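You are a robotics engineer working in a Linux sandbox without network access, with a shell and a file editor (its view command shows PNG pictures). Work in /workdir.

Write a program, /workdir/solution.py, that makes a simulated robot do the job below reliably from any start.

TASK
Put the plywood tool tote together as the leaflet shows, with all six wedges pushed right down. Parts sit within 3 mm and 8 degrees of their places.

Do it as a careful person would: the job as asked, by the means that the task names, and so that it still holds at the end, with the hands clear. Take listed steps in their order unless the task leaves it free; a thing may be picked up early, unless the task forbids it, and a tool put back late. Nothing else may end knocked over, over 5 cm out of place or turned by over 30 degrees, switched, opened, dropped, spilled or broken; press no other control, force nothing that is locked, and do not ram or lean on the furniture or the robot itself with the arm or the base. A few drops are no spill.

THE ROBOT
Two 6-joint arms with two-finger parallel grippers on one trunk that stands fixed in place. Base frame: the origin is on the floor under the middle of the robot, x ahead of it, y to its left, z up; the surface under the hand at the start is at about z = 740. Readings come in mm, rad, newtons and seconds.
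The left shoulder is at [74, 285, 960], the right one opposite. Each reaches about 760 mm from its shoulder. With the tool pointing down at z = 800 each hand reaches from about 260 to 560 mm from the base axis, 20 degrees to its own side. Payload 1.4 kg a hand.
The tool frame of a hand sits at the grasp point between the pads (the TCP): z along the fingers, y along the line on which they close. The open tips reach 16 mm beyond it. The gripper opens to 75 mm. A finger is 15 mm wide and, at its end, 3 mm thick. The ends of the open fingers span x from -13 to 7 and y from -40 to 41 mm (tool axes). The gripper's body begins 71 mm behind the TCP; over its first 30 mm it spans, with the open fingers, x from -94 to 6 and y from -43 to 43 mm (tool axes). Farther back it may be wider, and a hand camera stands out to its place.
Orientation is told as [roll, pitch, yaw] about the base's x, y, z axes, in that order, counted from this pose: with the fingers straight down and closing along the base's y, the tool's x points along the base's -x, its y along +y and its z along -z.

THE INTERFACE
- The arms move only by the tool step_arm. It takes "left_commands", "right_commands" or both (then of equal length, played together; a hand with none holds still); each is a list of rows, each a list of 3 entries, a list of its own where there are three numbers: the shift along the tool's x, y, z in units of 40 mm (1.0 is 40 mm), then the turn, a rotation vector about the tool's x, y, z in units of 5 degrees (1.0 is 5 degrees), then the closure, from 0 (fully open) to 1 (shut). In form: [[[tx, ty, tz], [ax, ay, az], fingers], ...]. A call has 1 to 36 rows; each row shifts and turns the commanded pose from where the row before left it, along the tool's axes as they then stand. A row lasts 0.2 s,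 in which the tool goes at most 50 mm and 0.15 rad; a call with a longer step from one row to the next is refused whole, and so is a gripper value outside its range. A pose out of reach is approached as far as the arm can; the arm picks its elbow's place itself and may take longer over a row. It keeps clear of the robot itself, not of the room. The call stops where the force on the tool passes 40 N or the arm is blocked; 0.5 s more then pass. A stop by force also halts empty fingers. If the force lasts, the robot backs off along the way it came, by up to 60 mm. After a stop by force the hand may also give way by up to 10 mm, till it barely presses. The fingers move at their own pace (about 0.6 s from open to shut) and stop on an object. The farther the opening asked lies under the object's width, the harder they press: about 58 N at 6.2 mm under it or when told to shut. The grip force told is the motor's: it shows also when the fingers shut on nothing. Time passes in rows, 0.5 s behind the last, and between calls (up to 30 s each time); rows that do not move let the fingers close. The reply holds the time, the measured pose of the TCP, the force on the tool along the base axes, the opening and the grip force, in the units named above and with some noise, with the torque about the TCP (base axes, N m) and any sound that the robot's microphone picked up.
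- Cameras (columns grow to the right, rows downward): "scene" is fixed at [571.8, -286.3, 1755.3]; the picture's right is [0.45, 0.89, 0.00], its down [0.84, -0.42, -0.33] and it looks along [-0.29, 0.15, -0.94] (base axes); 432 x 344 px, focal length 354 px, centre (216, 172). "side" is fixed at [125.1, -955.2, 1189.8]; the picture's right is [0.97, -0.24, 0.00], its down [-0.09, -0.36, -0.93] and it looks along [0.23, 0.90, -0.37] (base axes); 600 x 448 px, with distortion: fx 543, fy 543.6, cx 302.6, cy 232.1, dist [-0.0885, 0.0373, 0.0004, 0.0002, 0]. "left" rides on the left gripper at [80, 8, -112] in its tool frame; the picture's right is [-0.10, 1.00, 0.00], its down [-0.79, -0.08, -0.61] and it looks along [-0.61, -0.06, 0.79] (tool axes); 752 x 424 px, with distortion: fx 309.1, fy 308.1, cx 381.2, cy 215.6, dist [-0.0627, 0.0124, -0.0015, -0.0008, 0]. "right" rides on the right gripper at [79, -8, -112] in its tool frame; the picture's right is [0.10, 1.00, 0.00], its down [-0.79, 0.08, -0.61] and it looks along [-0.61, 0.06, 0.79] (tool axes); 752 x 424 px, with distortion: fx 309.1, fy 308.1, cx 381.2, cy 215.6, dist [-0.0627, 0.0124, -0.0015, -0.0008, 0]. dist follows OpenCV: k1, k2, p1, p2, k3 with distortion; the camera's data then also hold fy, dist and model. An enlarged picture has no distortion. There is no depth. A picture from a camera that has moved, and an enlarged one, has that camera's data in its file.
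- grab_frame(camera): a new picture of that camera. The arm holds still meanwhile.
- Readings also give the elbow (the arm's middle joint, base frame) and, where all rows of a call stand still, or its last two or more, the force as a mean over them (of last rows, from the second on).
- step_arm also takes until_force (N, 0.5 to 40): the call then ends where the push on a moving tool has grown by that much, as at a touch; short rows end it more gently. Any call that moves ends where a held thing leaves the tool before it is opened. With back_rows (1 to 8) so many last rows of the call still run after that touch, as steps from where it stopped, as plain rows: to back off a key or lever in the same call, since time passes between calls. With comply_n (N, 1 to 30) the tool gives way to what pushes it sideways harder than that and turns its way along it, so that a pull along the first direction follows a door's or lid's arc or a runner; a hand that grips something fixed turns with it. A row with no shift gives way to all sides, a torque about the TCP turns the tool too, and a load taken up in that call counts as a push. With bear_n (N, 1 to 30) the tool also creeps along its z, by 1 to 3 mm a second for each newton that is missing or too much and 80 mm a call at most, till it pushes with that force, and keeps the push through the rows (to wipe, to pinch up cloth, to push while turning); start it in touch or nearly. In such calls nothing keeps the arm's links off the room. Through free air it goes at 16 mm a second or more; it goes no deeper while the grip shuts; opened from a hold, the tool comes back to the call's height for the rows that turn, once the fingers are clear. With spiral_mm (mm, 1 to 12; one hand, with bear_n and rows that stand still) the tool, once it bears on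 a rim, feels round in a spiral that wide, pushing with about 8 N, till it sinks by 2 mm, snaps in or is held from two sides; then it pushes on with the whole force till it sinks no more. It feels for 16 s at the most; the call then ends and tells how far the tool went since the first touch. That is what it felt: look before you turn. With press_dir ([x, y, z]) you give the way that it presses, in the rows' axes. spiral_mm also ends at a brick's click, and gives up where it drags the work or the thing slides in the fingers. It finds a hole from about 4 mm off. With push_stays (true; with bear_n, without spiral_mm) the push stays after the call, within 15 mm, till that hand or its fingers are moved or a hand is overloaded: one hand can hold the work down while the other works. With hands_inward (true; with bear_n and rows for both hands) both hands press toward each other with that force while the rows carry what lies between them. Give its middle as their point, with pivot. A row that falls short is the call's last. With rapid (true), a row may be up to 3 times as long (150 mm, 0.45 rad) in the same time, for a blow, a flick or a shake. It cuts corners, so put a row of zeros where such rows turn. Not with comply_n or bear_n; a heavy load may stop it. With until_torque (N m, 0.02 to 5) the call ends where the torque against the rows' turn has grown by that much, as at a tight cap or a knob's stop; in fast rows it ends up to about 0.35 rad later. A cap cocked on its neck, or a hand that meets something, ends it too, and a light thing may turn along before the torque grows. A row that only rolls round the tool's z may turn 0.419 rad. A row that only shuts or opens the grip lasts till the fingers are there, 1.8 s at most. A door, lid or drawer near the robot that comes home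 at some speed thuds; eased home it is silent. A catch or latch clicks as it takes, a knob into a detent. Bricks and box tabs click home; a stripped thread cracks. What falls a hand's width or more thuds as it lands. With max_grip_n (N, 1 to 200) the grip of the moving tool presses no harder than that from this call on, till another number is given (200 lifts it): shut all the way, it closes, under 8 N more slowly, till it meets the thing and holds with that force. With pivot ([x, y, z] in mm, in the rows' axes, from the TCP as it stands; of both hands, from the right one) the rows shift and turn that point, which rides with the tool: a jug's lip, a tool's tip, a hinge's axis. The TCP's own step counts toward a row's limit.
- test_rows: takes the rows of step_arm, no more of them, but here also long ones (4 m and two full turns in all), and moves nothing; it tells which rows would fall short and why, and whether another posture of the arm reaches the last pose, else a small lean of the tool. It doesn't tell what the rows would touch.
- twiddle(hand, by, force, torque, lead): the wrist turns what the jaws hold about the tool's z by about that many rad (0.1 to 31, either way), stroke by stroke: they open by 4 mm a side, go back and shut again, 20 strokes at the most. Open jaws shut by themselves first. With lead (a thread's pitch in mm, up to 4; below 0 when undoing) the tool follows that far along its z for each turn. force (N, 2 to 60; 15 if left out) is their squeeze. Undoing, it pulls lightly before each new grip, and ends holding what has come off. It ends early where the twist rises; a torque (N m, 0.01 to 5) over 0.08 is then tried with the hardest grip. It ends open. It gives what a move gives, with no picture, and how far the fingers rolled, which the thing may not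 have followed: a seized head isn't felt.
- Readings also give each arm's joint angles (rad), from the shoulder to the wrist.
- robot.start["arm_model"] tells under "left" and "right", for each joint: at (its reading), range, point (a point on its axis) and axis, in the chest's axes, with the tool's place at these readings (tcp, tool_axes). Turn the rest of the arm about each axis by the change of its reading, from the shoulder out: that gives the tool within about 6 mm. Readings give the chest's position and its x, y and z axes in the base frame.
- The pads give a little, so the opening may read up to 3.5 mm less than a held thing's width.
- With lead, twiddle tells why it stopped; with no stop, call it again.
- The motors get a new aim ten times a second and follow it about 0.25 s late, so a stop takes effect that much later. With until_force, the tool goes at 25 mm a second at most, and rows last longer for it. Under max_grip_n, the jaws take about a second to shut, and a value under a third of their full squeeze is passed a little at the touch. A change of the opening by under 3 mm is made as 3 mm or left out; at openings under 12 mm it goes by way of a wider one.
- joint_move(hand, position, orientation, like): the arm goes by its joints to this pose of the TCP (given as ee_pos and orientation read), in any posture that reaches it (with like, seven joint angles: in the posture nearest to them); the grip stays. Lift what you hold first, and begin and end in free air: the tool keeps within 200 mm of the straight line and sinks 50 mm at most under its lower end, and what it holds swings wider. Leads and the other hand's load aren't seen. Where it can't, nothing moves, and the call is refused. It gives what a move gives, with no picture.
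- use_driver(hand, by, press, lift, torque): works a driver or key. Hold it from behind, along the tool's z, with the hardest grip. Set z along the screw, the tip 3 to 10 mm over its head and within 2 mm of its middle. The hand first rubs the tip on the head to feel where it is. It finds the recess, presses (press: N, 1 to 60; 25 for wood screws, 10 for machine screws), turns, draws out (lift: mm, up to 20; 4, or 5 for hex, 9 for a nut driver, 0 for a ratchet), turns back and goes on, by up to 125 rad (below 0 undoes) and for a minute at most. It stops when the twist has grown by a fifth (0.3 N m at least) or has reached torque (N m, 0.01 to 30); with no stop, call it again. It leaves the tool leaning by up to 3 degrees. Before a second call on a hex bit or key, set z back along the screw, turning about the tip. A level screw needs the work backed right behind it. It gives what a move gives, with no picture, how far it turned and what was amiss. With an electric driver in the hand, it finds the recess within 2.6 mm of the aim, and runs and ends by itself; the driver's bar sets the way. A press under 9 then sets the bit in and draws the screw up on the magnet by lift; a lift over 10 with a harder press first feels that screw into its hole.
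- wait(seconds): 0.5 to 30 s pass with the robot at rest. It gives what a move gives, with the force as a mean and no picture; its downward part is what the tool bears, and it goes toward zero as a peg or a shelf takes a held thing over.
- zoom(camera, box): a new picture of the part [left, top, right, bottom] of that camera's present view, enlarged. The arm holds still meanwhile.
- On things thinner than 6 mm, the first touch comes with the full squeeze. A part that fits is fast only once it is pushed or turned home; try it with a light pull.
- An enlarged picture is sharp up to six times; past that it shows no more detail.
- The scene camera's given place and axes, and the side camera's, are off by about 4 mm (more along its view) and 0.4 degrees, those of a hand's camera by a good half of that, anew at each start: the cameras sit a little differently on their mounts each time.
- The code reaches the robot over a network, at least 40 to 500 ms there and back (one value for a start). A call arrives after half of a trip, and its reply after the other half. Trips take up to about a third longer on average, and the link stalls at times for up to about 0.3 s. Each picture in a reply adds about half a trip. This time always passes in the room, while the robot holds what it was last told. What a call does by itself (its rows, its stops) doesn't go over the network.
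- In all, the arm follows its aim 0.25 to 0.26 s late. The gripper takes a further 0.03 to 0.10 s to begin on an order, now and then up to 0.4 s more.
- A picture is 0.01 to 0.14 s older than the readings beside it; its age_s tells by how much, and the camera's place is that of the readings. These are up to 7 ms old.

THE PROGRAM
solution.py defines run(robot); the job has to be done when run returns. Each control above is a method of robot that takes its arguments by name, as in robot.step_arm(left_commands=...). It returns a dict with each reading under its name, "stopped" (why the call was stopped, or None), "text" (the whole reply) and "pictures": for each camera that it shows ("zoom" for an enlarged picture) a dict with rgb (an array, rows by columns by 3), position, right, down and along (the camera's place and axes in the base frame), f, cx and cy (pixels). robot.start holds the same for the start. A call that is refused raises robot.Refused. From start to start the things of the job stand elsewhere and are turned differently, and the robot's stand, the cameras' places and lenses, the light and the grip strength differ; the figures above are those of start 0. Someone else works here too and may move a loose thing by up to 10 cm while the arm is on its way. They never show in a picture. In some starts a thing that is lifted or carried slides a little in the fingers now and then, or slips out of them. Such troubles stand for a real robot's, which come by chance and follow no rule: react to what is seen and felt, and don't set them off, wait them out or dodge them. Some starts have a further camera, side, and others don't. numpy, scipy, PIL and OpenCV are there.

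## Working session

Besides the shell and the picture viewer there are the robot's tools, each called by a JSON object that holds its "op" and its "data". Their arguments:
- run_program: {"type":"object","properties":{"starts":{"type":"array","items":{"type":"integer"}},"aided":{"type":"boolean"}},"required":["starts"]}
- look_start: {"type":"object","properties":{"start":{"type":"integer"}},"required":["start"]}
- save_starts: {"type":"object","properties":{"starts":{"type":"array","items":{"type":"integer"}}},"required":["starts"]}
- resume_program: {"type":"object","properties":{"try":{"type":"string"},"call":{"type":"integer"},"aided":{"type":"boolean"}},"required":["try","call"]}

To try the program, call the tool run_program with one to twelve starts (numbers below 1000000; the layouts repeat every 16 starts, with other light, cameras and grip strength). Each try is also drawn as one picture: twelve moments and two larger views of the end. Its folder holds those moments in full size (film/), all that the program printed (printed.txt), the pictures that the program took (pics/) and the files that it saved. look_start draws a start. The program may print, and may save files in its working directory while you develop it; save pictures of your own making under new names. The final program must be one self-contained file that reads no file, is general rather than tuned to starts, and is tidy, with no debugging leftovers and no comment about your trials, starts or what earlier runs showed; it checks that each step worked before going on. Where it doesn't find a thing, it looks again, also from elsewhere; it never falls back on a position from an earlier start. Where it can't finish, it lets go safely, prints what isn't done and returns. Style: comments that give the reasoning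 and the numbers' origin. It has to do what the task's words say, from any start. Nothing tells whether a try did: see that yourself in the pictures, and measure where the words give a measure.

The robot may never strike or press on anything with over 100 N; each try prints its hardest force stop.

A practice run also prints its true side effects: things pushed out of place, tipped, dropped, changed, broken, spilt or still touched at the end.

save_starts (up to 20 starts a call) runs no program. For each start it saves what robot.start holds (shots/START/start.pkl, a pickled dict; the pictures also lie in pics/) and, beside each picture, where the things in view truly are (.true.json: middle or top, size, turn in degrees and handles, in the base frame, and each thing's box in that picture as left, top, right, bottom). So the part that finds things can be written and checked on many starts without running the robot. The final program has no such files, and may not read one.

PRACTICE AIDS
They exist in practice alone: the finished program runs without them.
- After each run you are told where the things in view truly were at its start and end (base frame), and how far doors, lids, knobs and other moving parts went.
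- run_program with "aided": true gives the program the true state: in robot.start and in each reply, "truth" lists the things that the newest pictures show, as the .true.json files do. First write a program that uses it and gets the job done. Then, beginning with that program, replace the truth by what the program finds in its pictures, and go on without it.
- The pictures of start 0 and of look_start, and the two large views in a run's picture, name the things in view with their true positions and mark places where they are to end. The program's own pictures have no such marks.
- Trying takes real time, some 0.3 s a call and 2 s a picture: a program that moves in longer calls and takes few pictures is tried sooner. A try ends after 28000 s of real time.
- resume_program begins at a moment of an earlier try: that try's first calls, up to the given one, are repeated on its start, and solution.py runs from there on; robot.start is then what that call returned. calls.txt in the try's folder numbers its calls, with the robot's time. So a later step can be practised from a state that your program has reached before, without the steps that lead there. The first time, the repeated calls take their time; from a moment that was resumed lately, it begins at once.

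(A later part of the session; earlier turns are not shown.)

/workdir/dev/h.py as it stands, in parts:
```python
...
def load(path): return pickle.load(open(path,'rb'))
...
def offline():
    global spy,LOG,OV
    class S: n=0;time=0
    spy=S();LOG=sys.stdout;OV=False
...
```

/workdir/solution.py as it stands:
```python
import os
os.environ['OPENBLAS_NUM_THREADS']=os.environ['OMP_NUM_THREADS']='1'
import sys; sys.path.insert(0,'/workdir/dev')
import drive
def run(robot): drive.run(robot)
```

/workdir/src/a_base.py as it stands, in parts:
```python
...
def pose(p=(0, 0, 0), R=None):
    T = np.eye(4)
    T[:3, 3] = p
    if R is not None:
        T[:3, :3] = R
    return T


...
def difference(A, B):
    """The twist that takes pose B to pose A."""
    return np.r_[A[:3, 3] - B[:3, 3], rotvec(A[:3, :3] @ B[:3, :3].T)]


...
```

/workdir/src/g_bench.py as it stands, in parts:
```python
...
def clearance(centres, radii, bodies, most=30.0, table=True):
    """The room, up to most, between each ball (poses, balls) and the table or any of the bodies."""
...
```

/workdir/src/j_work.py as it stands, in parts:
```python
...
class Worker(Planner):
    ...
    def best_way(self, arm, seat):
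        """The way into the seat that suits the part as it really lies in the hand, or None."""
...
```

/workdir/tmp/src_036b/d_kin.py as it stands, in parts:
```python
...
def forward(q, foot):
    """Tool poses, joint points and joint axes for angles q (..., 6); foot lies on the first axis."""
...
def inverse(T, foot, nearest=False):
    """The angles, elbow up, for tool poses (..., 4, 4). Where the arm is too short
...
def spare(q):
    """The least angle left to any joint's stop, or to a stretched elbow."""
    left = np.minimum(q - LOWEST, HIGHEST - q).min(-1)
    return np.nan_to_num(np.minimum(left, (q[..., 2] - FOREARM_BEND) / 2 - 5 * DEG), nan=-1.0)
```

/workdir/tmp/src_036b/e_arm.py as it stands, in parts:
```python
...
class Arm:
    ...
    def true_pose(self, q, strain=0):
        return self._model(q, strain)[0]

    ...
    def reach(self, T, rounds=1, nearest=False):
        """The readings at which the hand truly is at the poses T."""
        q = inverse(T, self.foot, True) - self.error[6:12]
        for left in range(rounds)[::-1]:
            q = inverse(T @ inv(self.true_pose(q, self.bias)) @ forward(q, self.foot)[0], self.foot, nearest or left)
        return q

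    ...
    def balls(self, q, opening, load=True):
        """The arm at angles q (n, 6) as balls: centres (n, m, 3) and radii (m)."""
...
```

```bash
cd /workdir/dev && cat ../src/d_kin.py; ls ../runs/038_start41/ck_67*; cat > t63.py <<'EOF'
from h import *
offline()
b=load('../runs/038_start41/ck_672.pkl');arm=b.arms[0]
way=b.best_way(arm,arm.goal);print(way.cost,way.left)
for short in (way.depth+15,way.depth,100,0):
    T=way.at(short)@inv(arm.held.local)
    for r in (1,2,3,4,5):
        q=arm.reach(T,r,True);print(short,r,(q/DEG).round(1),round(spare(q)/DEG,1),(difference(arm.true_pose(q,arm.bias),T)/SHIFT_TURN).round(1))
EOF
python t63.py; python ../mont.py ../tmp/m.png 2 0.8 ../runs/038_start41/o0488_6.jpg ../runs/038_start56/o0291_5.jpg
```

```text
# ---------------------------------------------------------------------------
# Kinematics. Lengths and ranges are those of robot.start["arm_model"]. The six
# angles are: swing about the upright, shoulder, elbow and wrist pitch, wrist
# yaw, and roll; with the last two the same way round for both arms.
# ---------------------------------------------------------------------------

SHOULDER_OUT, UPPER_ARM, WRIST_LINK = 20.0, 264.0, 74.0
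FOREARM, FOREARM_BEND = np.hypot(245, 60), np.arctan2(60, 245)
WRIST_TO_TCP = np.array([44.0, 0.0, 166.3])     # tool axes
LOWEST = np.array([-148, -88, 2, -88, -88, -118]) * DEG
HIGHEST = np.array([148, 118, 175, 88, 88, 118]) * DEG


def forward(q, foot):
    """Tool poses, joint points and joint axes for angles q (..., 6); foot lies on the first axis."""
    swing, shoulder, elbow, pitch, yaw, roll = np.moveaxis(np.asarray(q, float), -1, 0)[..., None]
    out = np.cos(swing) * X + np.sin(swing) * Y
    side = np.cos(swing) * Y - np.sin(swing) * X
    forearm = shoulder + elbow - FOREARM_BEND
    tilt = shoulder + elbow + pitch - np.pi / 2
    link, under = np.cos(tilt) * out - np.sin(tilt) * Z, -np.sin(tilt) * out - np.cos(tilt) * Z
    z, across = np.cos(yaw) * link + np.sin(yaw) * side, np.cos(yaw) * side - np.sin(yaw) * link
    x, y = np.cos(roll) * under + np.sin(roll) * across, np.cos(roll) * across - np.sin(roll) * under
    p1 = foot + SHOULDER_OUT * out
    p2 = p1 + UPPER_ARM * (np.sin(shoulder) * out + np.cos(shoulder) * Z)
    p3 = p2 + FOREARM * (np.sin(forearm) * out + np.cos(forearm) * Z)
    wrist = p3 + WRIST_LINK * link
    T = np.zeros(x.shape[:-1] + (4, 4))
    T[..., :3, :3] = np.stack([x, y, z], -1)
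    T[..., :3, 3] = wrist + T[..., :3, :3] @ WRIST_TO_TCP
    T[..., 3, 3] = 1
    points = np.stack([foot + 0 * out, p1, p2, p3, wrist, wrist], -2)
    return T, points, np.stack([Z + 0 * out, side, side, side, -under, z], -2)


def inverse(T, foot, nearest=False):
    """The angles, elbow up, for tool poses (..., 4, 4). Where the arm is too short
    they are NaN, or the nearest with the elbow 5 degrees short of stretched."""
    x, y, z = (T[..., :3, i] for i in range(3))
    wrist = T[..., :3, 3] - T[..., :3, :3] @ WRIST_TO_TCP - foot
    swing = np.arctan2(wrist[..., 1], wrist[..., 0])
    out = np.cos(swing)[..., None] * X + np.sin(swing)[..., None] * Y
    side = cross(Z, out)
    yaw = np.arcsin(np.clip((z * side).sum(-1), -1, 1))
    roll = np.arctan2((x * side).sum(-1), (y * side).sum(-1))
    tilt = np.pi / 2 - np.arctan2((z * out).sum(-1), -z[..., 2])
    a = (wrist * out).sum(-1) - SHOULDER_OUT - WRIST_LINK * np.cos(tilt)
    b = wrist[..., 2] + WRIST_LINK * np.sin(tilt)
    fold = (a * a + b * b - UPPER_ARM ** 2 - FOREARM ** 2) / (2 * UPPER_ARM * FOREARM)
    fold = np.arccos(np.clip(fold, -1, np.cos(5 * DEG)) if nearest else np.where(np.abs(fold) < 1, fold, np.nan))
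    shoulder = np.arctan2(a, b) - np.arctan2(FOREARM * np.sin(fold), UPPER_ARM + FOREARM * np.cos(fold))
    elbow = fold + FOREARM_BEND
    return np.stack([swing, shoulder, elbow, tilt - shoulder - elbow + np.pi / 2, yaw, roll], -1)


def jacobian(q, foot):
    T, points, axes = forward(q, foot)
    return np.hstack([cross(axes, T[:3, 3] - points), axes]).T


def spare(q):
    """The least angle left to any joint's stop, or to a stretched elbow."""
    left = np.minimum(q - LOWEST, HIGHEST - q).min(-1)
    return np.nan_to_num(np.minimum(left, (q[..., 2] - FOREARM_BEND) / 2 - 5 * DEG), nan=-1.0)


../runs/038_start41/ck_672.pkl
0.0 0
262 1 [ 26.8  52.3  54.7  76.9  -0.5 -59.5] 11.1 [ 0.2 -0.3 -0.2 -0.  -0.   0. ]
262 2 [ 26.8  52.3  54.7  76.9  -0.4 -59.4] 11.1 [-0.  0. -0.  0.  0.  0.]
262 3 [ 26.8  52.3  54.7  76.9  -0.4 -59.4] 11.1 [-0. -0.  0.  0.  0. -0.]
262 4 [ 26.8  52.3  54.7  76.9  -0.4 -59.4] 11.1 [-0.  0.  0.  0.  0. -0.]
262 5 [ 26.8  52.3  54.7  76.9  -0.4 -59.4] 11.1 [ 0.  0.  0. -0. -0. -0.]
247 1 [ 25.2  49.9  59.   74.9  -0.5 -61. ] 13.1 [ 0.2 -0.3 -0.2 -0.  -0.   0. ]
247 2 [ 25.3  49.9  59.   75.   -0.5 -61. ] 13.0 [-0.  0. -0.  0.  0.  0.]
247 3 [ 25.3  49.9  59.   75.   -0.5 -61. ] 13.0 [-0. -0.  0.  0.  0. -0.]
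247 4 [ 25.3  49.9  59.   75.   -0.5 -61. ] 13.0 [-0.  0.  0.  0.  0. -0.]
247 5 [ 25.3  49.9  59.   75.   -0.5 -61. ] 13.0 [ 0.  0.  0. -0. -0. -0.]
100 1 [  7.5  36.9  81.8  65.2  -0.8 -78.7] 22.8 [ 0.  -0.1 -0.3  0.   0.  -0. ]
100 2 [  7.5  36.8  81.8  65.2  -0.8 -78.7] 22.8 [-0.  0.  0.  0.  0. -0.]
100 3 [  7.5  36.8  81.8  65.2  -0.8 -78.7] 22.8 [-0.  0.  0. -0. -0. -0.]
100 4 [  7.5  36.8  81.8  65.2  -0.8 -78.7] 22.8 [ 0.  0.  0. -0. -0.  0.]
100 5 [  7.5  36.8  81.8  65.2  -0.8 -78.7] 22.8 [ 0. -0. -0. -0. -0.  0.]
0 1 [ -6.2  35.1  84.7  63.9  -1.  -92.4] 24.1 [ 0.   0.1 -0.3  0.1  0.  -0. ]
0 2 [ -6.2  35.1  84.7  63.9  -1.1 -92.4] 24.1 [-0.  0.  0.  0.  0. -0.]
0 3 [ -6.2  35.1  84.7  63.9  -1.1 -92.4] 24.1 [-0.  0.  0. -0. -0. -0.]
0 4 [ -6.2  35.1  84.7  63.9  -1.1 -92.4] 24.1 [ 0. -0.  0. -0. -0.  0.]
0 5 [ -6.2  35.1  84.7  63.9  -1.1 -92.4] 24.1 [ 0. -0.  0.  0. -0.  0.]
```

View /workdir/tmp/m.png

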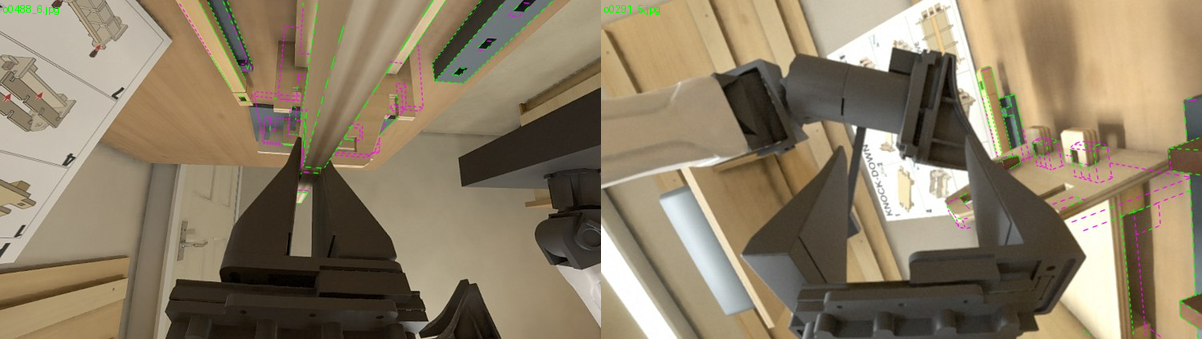

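```bash
cd /workdir/dev && cat t41.py; python t41.py 038_start56 288 290 left 2>&1 | head -70
```

```text
from h import *
import sys
c=load(f'/workdir/runs/{sys.argv[1]}/calls.pkl');side=sys.argv[4]
for n,name,a,r in c:
    if int(sys.argv[2])<=n<=int(sys.argv[3]):
        print(n,name,{k:(len(v) if 'comm' in k else v) for k,v in a.items()},r.get('time'),r.get(side+'_ee_pos'),r.get(side+'_finger_gap'),r.get(side+'_gripper_force'),r.get(side+'_wrist_force'),r.get('stopped'))
288 zoom {'camera': 'right', 'box': [233, 99, 532, 267]} None None None None None None
289 step_arm {'right_commands': 5} 471.4 [467.0, 44.0, 848.7] 0.0 43.6 [0.2, 0.1, -0.3] None
290 step_arm {'left_commands': 21} 478.3 [425.2, -254.0, 930.9] 75.0 0.1 [-1.3, 2.8, 0.7] None
```

```bash
cd /workdir/dev && cat > t64.py <<'EOF'
"""replay a step_arm call: run ckfile call side -> clearance along commanded rows"""
from h import *
offline()
r,f,n,side=sys.argv[1],sys.argv[2],int(sys.argv[3]),sys.argv[4]
x=load(f'/workdir/runs/{r}/{f}.pkl');b=x[0] if isinstance(x,tuple) else x
arm=b.arms[side=='right'];c={k[0]:k for k in load(f'/workdir/runs/{r}/calls.pkl')}
rows=c[n][2][side+'_commands'];T=forward(arm.aim,arm.foot)[0];qs=[arm.aim]
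for t,a,g in rows:
    T=T@pose(np.array(t)*40,rot(np.array(a)*5*DEG));qs.append(inverse(T,arm.foot))
qs=np.array(qs);print('gap',arm.gap,'to',75*(1-g))
for k,q in enumerate(qs):
    cs,rs=arm.balls(q,75*(1-g),);out=[]
    for t in b.things+arm.other.bodies:
        m=clearance(cs,rs,[t],60,table=False)[0]
        if m.min()<45: out.append(f'{t.name}:{m.min():.0f}@{m.argmin()}')
    print(k,(q/DEG).round(),forward(q,arm.foot)[0][:3,3].round(),' '.join(out))
print(len(rs),len(FINGER_POINTS),c[n][3]['text'][:400])
EOF
python t64.py 038_start56 p0288 290 left;python t64.py 038_start56 p0288 289 right
```

```text
gap 0.0 to 75.0
0 [-26.  33.  96.  21. -10. -36.] [468.  41. 854.] floor:43@5 end:7@242 wedge:36@15 wedge:24@4
1 [-26.  34.  96.  20. -10. -36.] [468.  39. 852.] floor:40@5 end:8@240 wedge:34@15 wedge:22@4
2 [-27.  33.  95.  20. -12. -38.] [469.  27. 862.] end:18@240 wedge:36@7 wedge:23@5
3 [-26.  32.  93.  20. -11. -37.] [484.  31. 883.] end:21@230 wedge:43@5 wedge:43@5
4 [-26.  31.  91.  19.  -9. -37.] [503.  31. 905.] end:24@4
5 [-25.  30.  90.  17.  -7. -37.] [523.  36. 923.] end:28@4
6 [-23.  29.  89.  16.  -5. -36.] [541.  55. 937.] 
7 [-22.  28.  84.  22.  -4. -37.] [546.  59. 970.] 
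8 [-24.  27.  80.  25.  -3. -39.] [542.  44. 990.] 
9 [-28.  28.  82.  20.  -2. -44.] [534.   7. 985.] 
10 [-32.  29.  84.  15.  -0. -48.] [523. -30. 980.] 
11 [-36.  30.  86.  11.   1. -53.] [508. -65. 976.] 
12 [-40.  30.  87.   6.   3. -57.] [491. -97. 972.] 
13 [-43.  31.  89.   3.   4. -61.] [ 475. -123.  970.] stalk:42@239
14 [-47.  32.  90.  -2.   6. -65.] [ 453. -153.  967.] end:38@4 stalk:41@253
15 [-50.  34.  91.  -8.   9. -70.] [ 442. -180.  963.] end:37@1 right hand:35@179 stalk:45@299 finger:41@177
16 [-53.  38.  90. -14.  15. -75.] [ 443. -204.  958.] end:31@1 right hand:29@177 stalk:44@297 finger:35@177
17 [-55.  41.  89. -21.  20. -80.] [ 441. -223.  953.] end:30@1 right hand:30@177 finger:34@177
18 [-58.  45.  88. -27.  25. -84.] [ 437. -240.  949.] end:37@7 right hand:35@177 finger:37@177
19 [-60.  48.  88. -33.  30. -89.] [ 430. -253.  945.] right hand:42@177 finger:43@177
20 [-62.  52.  87. -39.  34. -93.] [ 421. -263.  941.] 
21 [-62.  52.  88. -37.  35. -94.] [ 426. -255.  924.] end:36@87 right hand:45@177
404 176 time: 478.3
left_ee_pos: [425.2, -254.0, 930.9]
left_orientation: [-1.395, -0.053, 1.105]
left_wrist_force: [-1.3, 2.8, 0.7]
left_torque: [0.01, 0.01, 0.03]
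left_finger_gap: 75.0
left_gripper_force: 0.1
left_joint angles: [1.077, 0.892, 0.0, 1.543, -0.649, 2.18, 1.641]
left_elbow: [167.1, 100.9, 1126.0]
right_ee_pos: [537.8, -203.4, 847.0]
right_orientation: [0.065, 0.524, -1.459]
right_wrist_forc
gap 14.7 to 0.0
0 [-5. 55. 53. 76. 30. 79.] [ 535. -218.  900.] end:24@421 wedge:-5@188
1 [-4. 55. 56. 73. 31. 79.] [ 535. -215.  891.] end:21@421 wedge:-6@22
2 [-4. 56. 58. 69. 31. 80.] [ 536. -209.  871.] end:15@421 wedge:-6@44
3 [-3. 56. 60. 66. 31. 81.] [ 535. -205.  856.] floor:32@407 end:11@421 wedge:-3@206
4 [-3. 57. 62. 64. 31. 81.] [ 535. -201.  845.] floor:21@407 end:8@421 wedge:-2@232
5 [-3. 57. 62. 63. 31. 81.] [ 534. -200.  840.] floor:16@407 end:6@421 wedge:-3@74
433 176 time: 471.4
left_ee_pos: [467.0, 44.0, 848.7]
left_orientation: [-0.448, -0.323, 0.195]
left_wrist_force: [0.2, 0.1, -0.3]
left_torque: [0.03, 0.03, 0.01]
left_finger_gap: 0.0
left_gripper_force: 43.6
left_joint angles: [0.449, 0.588, 0.0, 1.676, 0.36, 1.395, 0.616]
left_elbow: [210.0, 228.1, 1180.0]
right_ee_pos: [536.2, -201.4, 848.3]
right_orientation: [0.059, 0.53, -1.459]
right_wrist_force: [
```

```bash
cd /workdir; ls; wc -l src/*.py; cat dev/cfg.py; cat build.py
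```

```text
build.py
dev
lg
mont.py
pics
runs
shots
sl
solution.py
src
start0
tmp
tr.py
unlog.py
    91 src/a_base.py
   161 src/b_shapes.py
   262 src/c_fit.py
    66 src/d_kin.py
   366 src/e_arm.py
   206 src/f_find.py
   283 src/g_bench.py
   208 src/h_survey.py
   474 src/i_plan.py
   422 src/j_work.py
   403 src/k_job.py
  2942 total
OV='keep'
TROUBLES=10
DROP={33:('side',1,.5),41:('bar',1,.5)}
"""build.py [out] : one self-contained file from src/*.py, without the say() statements"""
import ast,glob,re,sys
parts=[]
for f in sorted(glob.glob('/workdir/src/*.py')):
    s=open(f).read();lines=s.split('\n');drop=set()
    for node in ast.walk(ast.parse(s)):
        if isinstance(node,ast.Expr) and isinstance(node.value,ast.Call) and getattr(node.value.func,'id','')=='say':
            drop|=set(range(node.lineno-1,node.end_lineno))
    parts.append('\n'.join(l for i,l in enumerate(lines) if i not in drop).strip('\n'))
text=re.sub(r'\n{4,}','\n\n\n','\n\n\n'.join(parts))+'\n'
compile(text,'solution.py','exec');assert 'say(' not in text
open(sys.argv[1] if len(sys.argv)>1 else '/workdir/solution.py','w').write(text)
print(text.count('\n'),'lines; longest',max(map(len,text.split('\n'))))
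```

```bash
cd /workdir; cat src/k_job.py
```

```text
# ---------------------------------------------------------------------------
# Finding again what has been moved or dropped
# ---------------------------------------------------------------------------

class Finder(Worker):
    def close_views(self, points):
        """Close pictures of the points: from above, and then from each free hand."""
        yield self.picture(self.scene, points, 60)
        for arm in sorted(self.arms, key=lambda a: -a.sign * points[:, 1].mean()):
            try:
                if not arm.held:
                    self.hand_view(arm, points, 200)
                    yield self.picture(arm.camera, points, 60)
            except Trouble:
                pass

    def is_there(self, part):
        local, stands = part.local, part.parent is not None and part.parent.shape in (HOLDER, REST)
        for picture in self.close_views(apply(part.T, part.shape.outline)):
            fit = self.place([picture], part, [(local, on_table(6, 2))]) if stands else self.fit([picture])
            count, share = fit.seen(part)
            if count >= 25 and not 0.4 < share < 0.6:
                return share > 0.5
        return True

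    def find_in_seat(self, part):
        """Looks whether a part that has gone from beside an open seat has dropped into it, or part of the way."""
        seats = [seat for step in self.steps for seat in step if seat.shape is part.shape and not seat.part]
        gaps = [norm((seat.at()[:3, 3] - part.T[:3, 3]) * (1, 1, 0.5)) - seat.depth for seat in seats]
        if min(gaps, default=np.inf) > 30:
            return False
        seat = seats[np.argmin(gaps)]
        way, before = seat.facing(part), part.T
        guesses = [before] + [way.at(short) for short in np.arange(0, min(seat.depth, 60), 8)]
        points = np.vstack([apply(T, part.shape.outline) for T in (before, way.at())])
        for picture in itertools.islice(self.close_views(points), 1, None):
            found = []
            for part.T in guesses:
                fit = Fit([picture], [part], self.hiders() + [part], {part: loose(1.2 + 2.5 * np.abs(way.direction()), 3)}, 3)
                if fit.agrees([part], 25, 0.65) and offsets(part, way)[0].max() < seat.depth:
                    found.append((fit.score, part.T))
            if found:
                part.T = max(found, key=lambda f: f[0])[1]
                part.ride_on(seat.on)
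                self.things.append(part)
                seat.part, seat.tries = part, 0
                return True
        part.T = before
        return False

    def resting(self, shape, T, eye):
        """The pose T, brought along the line of sight from the eye till it first touches something."""
        ray = unit(apply(T, shape.middle) - eye)
        poses = np.array([shifted(T, mm * ray) for mm in range(-180, 120, 3)])
        room = clearance(carried(poses, shape.outline), np.zeros(len(shape.outline)), self.things).min(1)
        return poses[(room < 0).argmax()]

    def fallen_poses(self, picture, part, point, reach):
        """The poses near the point at which the picture best shows the part, lying at any slant or standing."""
        shape, eye, hiders = part.shape, picture.camera.T[:3, 3], self.hiders()
        known = np.zeros(picture.size[::-1], np.uint8)
        pixels, _, span = Fit([picture], self.things, hiders, {}, 0)._points(picture)[:3]
        cv2.polylines(known, np.stack([pixels - span / 2, pixels + span / 2], 1).round().astype(np.int32), False, 1,
                      max(round(2 * GRID * picture.f[0] / norm(point - eye)), 1))
        found = []
        for T in slanted_places(picture, shape, point, reach, known):
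            for roll in [0, np.pi / 2][:1 + (shape is BAR)]:
                part.T = self.resting(shape, T @ pose(R=rot(X * roll)), eye)
                for share in (1, 0.4):
                    middle = apply(part.T, shape.middle)
                    basis = loose((3, 3, 15), (7, 7, 2), turn_onto(Z, eye - middle), middle - part.T[:3, 3])
                    fit = Fit([picture], [part], hiders + [part], {part: share * basis}, 2)
                found += [(fit.score, part.T)] if fit.agrees([part], 50, 0.55) else []
        upright = pose(-shape.low[2] * Z)
        standing = likely_places(picture, [(shape, upright)], around(point, reach), (0, np.pi), 8)
        standing = [T @ upright for T in standing if self.is_vacant(shape, T @ upright)]
        return [T for _, T in sorted(found, key=lambda f: -f[0])[:3]] + standing[:2]

    def rate_pose(self, part, pictures):
        """Fits the part to pictures from several sides. Returns the score, or 0 unless two of them bear it out."""
        hiders = self.things + [part]
        for share in (1, 0.3):
            basis = loose(6, 4, None, part.T[:3, :3] @ part.shape.middle)
            fit = Fit(pictures, [part], hiders, {part: share * basis, **{p.camera: loose(0.7, 0.15) for p in pictures}}, 3)
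            T = part.T
            shares = [Fit([p], [part], hiders, {part: loose(0.3, 0.1)}, 1).agrees([part], 25, 0.6) for p in pictures]
            fit.undo()
            part.T = T
        say("    cand", apply(T, part.shape.middle).round(), T[:3, 1].round(2), fit.seen(part), shares, round(fit.score))
        return fit.score * (sum(shares) >= 2 and fit.agrees([part], 80, 0.6) and self.is_vacant(part.shape, T))

    def find_fallen(self, part):
        """Looks for a panel or the bar round where it was last known, from above and with each free hand."""
        shape, last = part.shape, part.T
        point = np.r_[apply(last, shape.middle)[:2], TABLE + 40]
        slots = [] if shape is BAR else [seat.at() for seat in self.places_to_lay(shape)[0]]
        pictures = [self.overview().fixed()]
        for reach in (180, 330):
            guesses = self.fallen_poses(pictures[0], part, point, reach)
            aim = apply(guesses[0], shape.middle) if guesses else point
            for arm in [arm for arm in self.arms if not arm.held]:
                try:
                    pictures.append(self.hand_view(arm, aim + box(-90, 90, -90, 90, 0, 0), 290, 130).fixed())
                    guesses += self.fallen_poses(pictures[-1], part, point, reach)
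                except Trouble:
                    pass
            guesses += [T for T in slots if norm(T[:2, 3] - point[:2]) < 70]       # it may have dropped back into its holder
            score, T = max(((self.rate_pose(part, pictures), part.T) for part.T in guesses), key=lambda r: r[0], default=(0, last))
            if score > 0:
                part.T = T @ pose(R=rot(X * np.pi * (shape is BAR and T[2, 2] < 0)))      # the bar is alike either way up
                self.level_out(part)
                self.things.append(part)
                return
        part.T = last
        raise Trouble(f"the {part.name} is not to be seen")

    def level_out(self, part):
        """A part that is found within 5 degrees and 4 mm of lying on the bare table does so."""
        axis = np.abs(part.T[2, :3]).argmax()
        up, middle = part.T[:3, axis] * np.sign(part.T[2, axis]), apply(part.T, part.shape.middle)
        sunk = middle[2] - TABLE - (part.shape.high - part.shape.middle)[axis]
        if angle_between(up, Z) < 5 * DEG and abs(sunk) < 4:
            part.T = twisted(part.T, np.r_[-sunk * Z, rotvec(turn_onto(up, Z))], middle)

    def find_again(self, root, overview):
        """Puts a thing that stands on the table, with all that it carries, where it now is. Returns whether it was seen."""
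        group = [root] + [thing for thing in self.group(root) if thing is not root]
        zoom = self.picture(self.scene, corners_of(group), 60)
        fit = self.fit([zoom], {root: on_table(3, 1.5)})
        if fit.seen(*group)[0] >= 30 and not fit.agrees(group, 30, 0.5) and not fit.agrees([root], 30, 0.6):
            near, far = around(root.T[:3, 3], 130), around(root.T[:3, 3], 300)
            turns = heading(root.T) + np.array([-70, 70]) * DEG
            views = itertools.chain([(overview, near), (overview, far)], ((p, far) for p in self.hand_views(near, 165)))
            zoom = next(filter(None, (self.spot(picture, group, area, turns) for picture, area in views)), None)
        if zoom and root is self.block:     # its holes repeat, so it fits nearly as well one hole off
            places = [root.T @ pose(X * k * np.diff(BLOCK_HOLES)[0]) for k in (0, -1, 1)]
            root.T = max(((Fit([zoom], [root], self.hiders(), {root: on_table(2, 1)}).score, root.T) for root.T in places),
                         key=lambda r: r[0])[1]
        return bool(zoom)

    def take_stock(self):
        overview = self.overview()
        unseen = [root for root in [self.floor, self.block, self.rest] + self.of(HOLDER) if not self.find_again(root, overview)]
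        for part in [thing for thing in self.things if thing in self.doubted and thing.shape in GRASPS]:
            if part is not self.floor and not any(arm.held is part for arm in self.arms) and not self.is_there(part):
                say("LOST", part.name, part.T[:3, 3].round())
                self.lose(part)
        while self.missing:
            part = self.missing[0]
            if part.shape is WEDGE:     # the search for one may have turned up another as well
                count = 7 - sum(other.shape is WEDGE for other in self.missing)
                if len(self.of(WEDGE)) < count and not self.find_in_seat(part):
                    self.find_wedges(part.T[:3, 3], count)
            elif not self.find_in_seat(part):
                self.find_fallen(part)
            say("FOUND", self.things[-1].name, self.things[-1].T[:3, 3].round(), self.things[-1].T[2, :3].round(1))
            self.missing.pop(0)
        self.doubted = set()
        for root in unseen:     # a fallen part may have hidden it
            if not self.find_again(root, self.overview()) and root is self.floor:
                raise Trouble("the floor is not to be seen")


# ---------------------------------------------------------------------------
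# The whole job
# ---------------------------------------------------------------------------

# A smooth run takes some 40 steps; these limits only end one that gets nowhere.
MOST_STEPS, MOST_TROUBLES, MOST_IN_A_ROW, MOST_SLIDES = 200, 25, 4, 8


class Job(Finder):
    upset = 0       # steps that have gone wrong in a row
    troubles = 0    # and in all
    slides = 0      # how often the tote has been slid

    def take_next(self):
        move = self.first_move(self.tidying_move)
        if not move and not self.fallen_panels() and self.slide_tote():
            return
        move = move or self.first_move(self.clearing_move, self.building_move)
        if not move and self.slide_tote(0.2):
            return
        if not move:
            raise Trouble(f"no hand can bring a {self.open_seats()[0].kind} to its place")
        part, seat, cost, arm, grasp, way = move
        say("=====", seat.kind, seat.at()[:3, 3].round(), "part", part.T[:3, 3].round(), arm.side, round(cost, 1), *(("left", way.left, "ask", way.cost,
            "lean", round(angle_between((way.at() @ grasp["T"])[:3, 2], -Z) / DEG)) if way else ("PASS",)), "w", grasp["width"])
        arm.goal, arm.tries = seat, 0
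        self.take(arm, part, grasp, 66 if part.parent is self.floor and part.shape is not WEDGE else 32)
        if way is None:
            self.pass_on(arm, [seat])

    def pass_on(self, arm, seats):
        """Passes the held part to the other hand, if that can bring it to one of the seats. Returns whether it has."""
        part, other = arm.held, arm.other
        meeting = part.shape is not WEDGE and seats and not other.held and self.meeting(arm, part, part.local, seats)
        if not meeting:
            return False
        q, grasp, other.goal = meeting
        say("  PASSING", forward(q, arm.foot)[0][:3, 3].round(), (q / DEG).round(), "w", grasp["width"])
        self.travel(arm, q)
        self.check_seen(self.watch(arm), [part], part.name)
        arm.busy, other.tries = True, arm.tries
        self.close_on(other, part, grasp)
        part.parent, part.local = other.hand, other.lie
        other.held, other.way_out = part, None
        self.release(arm)
        self.watch(other, slip=2)
        self.park(arm)
        return True

    def lay_anywhere(self, arm):
        """Lowers the held part onto a clear patch of the table, as flat as may be, and lets go. It is then looked for anew."""
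        part = arm.held
        spots = self.clearings(part.shape, (WEDGE_LIES if part.shape is WEDGE else LIES[part.shape])[-1:]) @ (*part.shape.middle, 1)
        hands = self.downward(900, 75)
        corners = carried(hands, apply(part.local, part.shape.corners))
        hands[:, :2, 3] = np.resize(spots, (len(hands), 4))[:, :2] - corners.mean(1)[:, :2]
        hands[:, 2, 3] = TABLE + 2 - corners[..., 2].min(1)
        wide = arm.grasp["width"] + arm.grasp["gape"]
        stages = [(hands, wide), (shifted(hands, 50 * Z), wide), (backed(hands, arm.grasp["depth"] + 15), wide)]
        costs = self.rate(arm, stages, self.obstacles(arm, other=False), 0.3) + np.ptp(corners[..., 2], axis=1) / 60
        if costs.min() == np.inf:
            raise Trouble(f"the {part.name} can't be put anywhere")
        say("LAY ANYWHERE", hands[costs.argmin()][:3, 3].round())
        self.travel(arm, arm.angles(shifted(hands[costs.argmin()], 50 * Z)))
        must(arm.line(hands[costs.argmin()], 6, 0.6))
        arm.relax()
        self.lose(part)
        self.release(arm)
        self.take_stock()

    def set_down(self, arm):
        """Puts what the arm holds into the seat that it is meant for or, failing that, where it can be taken anew."""
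        part, arm.tries = arm.held, arm.tries + 1
        if arm.tries == 3 and arm.goal.kind == "wedge":     # what it is to hold may have slid over its hole
            for seat in self.steps[4] if arm.goal.on is self.bar else self.steps[0]:
                if seat.part:
                    seat.part.home = None
        places = self.places_to_lay(part.shape)
        options = [[arm.goal]] * (arm.tries <= 2) + (places if arm.tries <= 3 else places[::-1])
        seat, way = next(((seat, way) for seat in itertools.chain(*options) for way in [self.bring(arm, seat)] if way), (None, None))
        if not way:
            if arm.tries > 4 or not any(self.pass_on(arm, seats) for seats in options):
                self.lay_anywhere(arm)
            return
        say("  way", way.kind, "left", way.left, "ask", way.cost)
        arm.failures.append(way.at() @ inv(part.local))     # till it has worked
        try:
            eyes = self.feed(arm, way)
            arm.failures.pop()
        except Trouble:
            # A part that is in its joint would drag the tote along if it were drawn out; it is let go and pressed home.
            if not (arm.has_hold() and way.depth and offsets(part, way)[0].min() < way.gates[-1] - 5):
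                raise
            arm.relax()
            eyes = []
        part.ride_on(way.on if way.on.shape else None)
        for other in itertools.chain(*self.steps):
            if other is seat:
                seat.part, seat.tries = part, seat.tries * (seat.part is part)
            elif other.part is part:
                other.part = None
        self.release(arm)
        right_in = self.inspect(arm, part, seat, eyes)
        self.withdraw(arm.other)
        if seat.part and right_in and not (way.left and part.shape is WEDGE):      # that one hasn't been pushed yet
            part.home = seat.facing(part).local
        if seat.kind == "block" and not right_in and offsets(part, seat.facing(part))[0].max() > 4:
            self.inspect(self.press(part, seat, 4), part, seat)

    def drive_home(self, seat):
        """Works on a part that is in its seat but not right in. If that is of no use, it is taken out again."""
        part, seat.tries = seat.part, seat.tries + 1
        pushed_by_hand = seat.kind in ("end", "bar")
        if seat.tries > len(seat.pushes) and not pushed_by_hand:
            seat.part = None
        elif self.inspect(None if pushed_by_hand else self.press(part, seat, seat.pushes[seat.tries - 1]), part, seat):
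            part.home = seat.facing(part).local
        elif pushed_by_hand:
            plan = self.plan([part], [seat], 0.6).get((part, seat))
            if plan is None:
                raise Trouble(f"the {part.name} can't be pushed right in")
            _, arm, grasp, _ = plan
            arm.goal, arm.tries = seat, 0
            self.take(arm, part, grasp, 0)

    def slide_tote(self, gain=None):
        """Slides the tote to where it suits the hands better. Returns whether there was such a move."""
        gain = gain or (2.5 if any(seat.part for seat in self.steps[0]) else 1.0)      # most is gained before the ends go on
        move = self.slides < MOST_SLIDES and self.sliding_move(gain)
        if not move:
            return False
        arm, part, grasp, goal = move
        self.slides += 1
        self.close_on(arm, part, grasp)
        grip = inv(self.floor.T) @ arm.hand.T
        stopped = arm.line(goal @ grip, 6, 0.6, 3)
        arm.relax()
        self.floor.T = twisted(self.floor.T, difference(arm.hand.T @ inv(grip), self.floor.T) * (1, 1, 0, 0, 0, 1))
        self.release(arm)
        must(stopped)
        self.take_stock()
        return True

    def regroup(self):
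        """Gets the hands out of the work and looks at the whole bench again."""
        for arm in self.arms:
            if arm.held and arm.gap < 4:
                part, arm.held = arm.held, None
                self.lose(part)
                arm.set_opening(10)     # the robot may stop one more call for what has left the fingers
            elif arm.held and not arm.has_hold():       # it has turned in the fingers, and is only laid down
                arm.grasp["width"], arm.tries = arm.gap + 1, 3
        for arm in sorted(self.arms, key=lambda a: a.held is None):
            self.withdraw(arm)
        for arm in self.arms:
            if arm.held:
                self.examine(arm)
        self.take_stock()
        if any(arm.held and arm.goal.on is self.floor for arm in self.arms):       # the grip was chosen for where the tote lay
            self.slide_tote()

    def review(self):
        """A last look at the tote from either side. Returns whether every part is still in its place."""
        for arm in self.arms:
            points = corners_of(self.group(self.floor))
            self.hand_view(arm, points[arm.sign * (points[:, 1] - self.floor.T[1, 3]) > 0], 240)
        self.doubted &= set(self.group(self.floor))
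        if self.doubted:
            say("DOUBTED", [(t.name, t.T[:3, 3].round()) for t in self.doubted])
            self.take_stock()
        return not self.open_seats()

    def step(self):
        """Does the next thing that there is to do. Returns whether the tote is finished."""
        holding = [arm for arm in self.arms if arm.held]
        unfinished = [seat for seat in self.open_seats() if seat.part]
        if not self.steps:
            self.survey()
            self.steps = self.seats()
        elif self.upset:
            self.regroup()
        elif holding:
            self.set_down(holding[0])
        elif unfinished:
            self.drive_home(unfinished[0])
        elif not self.open_seats():
            return self.review()
        elif self.doubted:
            say("DOUBTED", [(t.name, t.T[:3, 3].round()) for t in self.doubted])
            self.regroup()
        else:
            self.take_next()
        return False

    def attempt(self, action):
        """Runs the action and notes whether it has gone wrong; a fit that breaks down counts as that, too."""
        try:
            result, self.upset = action(), 0
            return result
        except (Trouble, self.robot.Refused, ValueError) as trouble:
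            say("TROUBLE", trouble)
            print(f"Hitch: {trouble}.")
            self.upset, self.troubles = self.upset + 1, self.troubles + 1
            return None

    def stand_down(self):
        """Lays down what is still held, and takes the hands away."""
        for arm in self.arms * 3:
            self.attempt(lambda: self.withdraw(arm))
            if arm.held and arm.gap > 4:
                arm.tries = max(arm.tries, 3)
                self.attempt(lambda: self.set_down(arm))
        for arm in self.arms:
            if arm.held:        # no place will take it: it is lowered onto whatever is under it
                drop = next(mm for mm in range(0, 900, 2) if clearance(
                    corners_of([arm.held])[None] - mm * Z, np.zeros(len(arm.held.shape.corners)), self.obstacles(arm)).min() < 3)
                self.attempt(lambda: arm.line(shifted(arm.hand.T, -drop * Z), 6))
                arm.held.ride_on(None)
                arm.held = None
                self.attempt(lambda: arm.set_opening(75))
        for arm in self.arms * 2:
            self.attempt(lambda: self.park(arm, 105))

    def work(self):
        finished = False
        for _ in range(MOST_STEPS):
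            finished = self.attempt(self.step)
            if finished or self.upset >= MOST_IN_A_ROW or self.troubles >= MOST_TROUBLES:
                break
        self.stand_down()
        if finished:
            print("The tote is together and all six wedges are down.")
        else:
            left = [seat.kind for step in self.steps for seat in step if not seat.is_done()]
            left = [kind for k, kind in enumerate(left) if kind != "bar" or "bar" in left[:k]]
            print("Not done: " + (", ".join(left) or "the last check" if self.steps else "the parts were not all found") + ".")


def run(robot):
    Job(robot).work()
```

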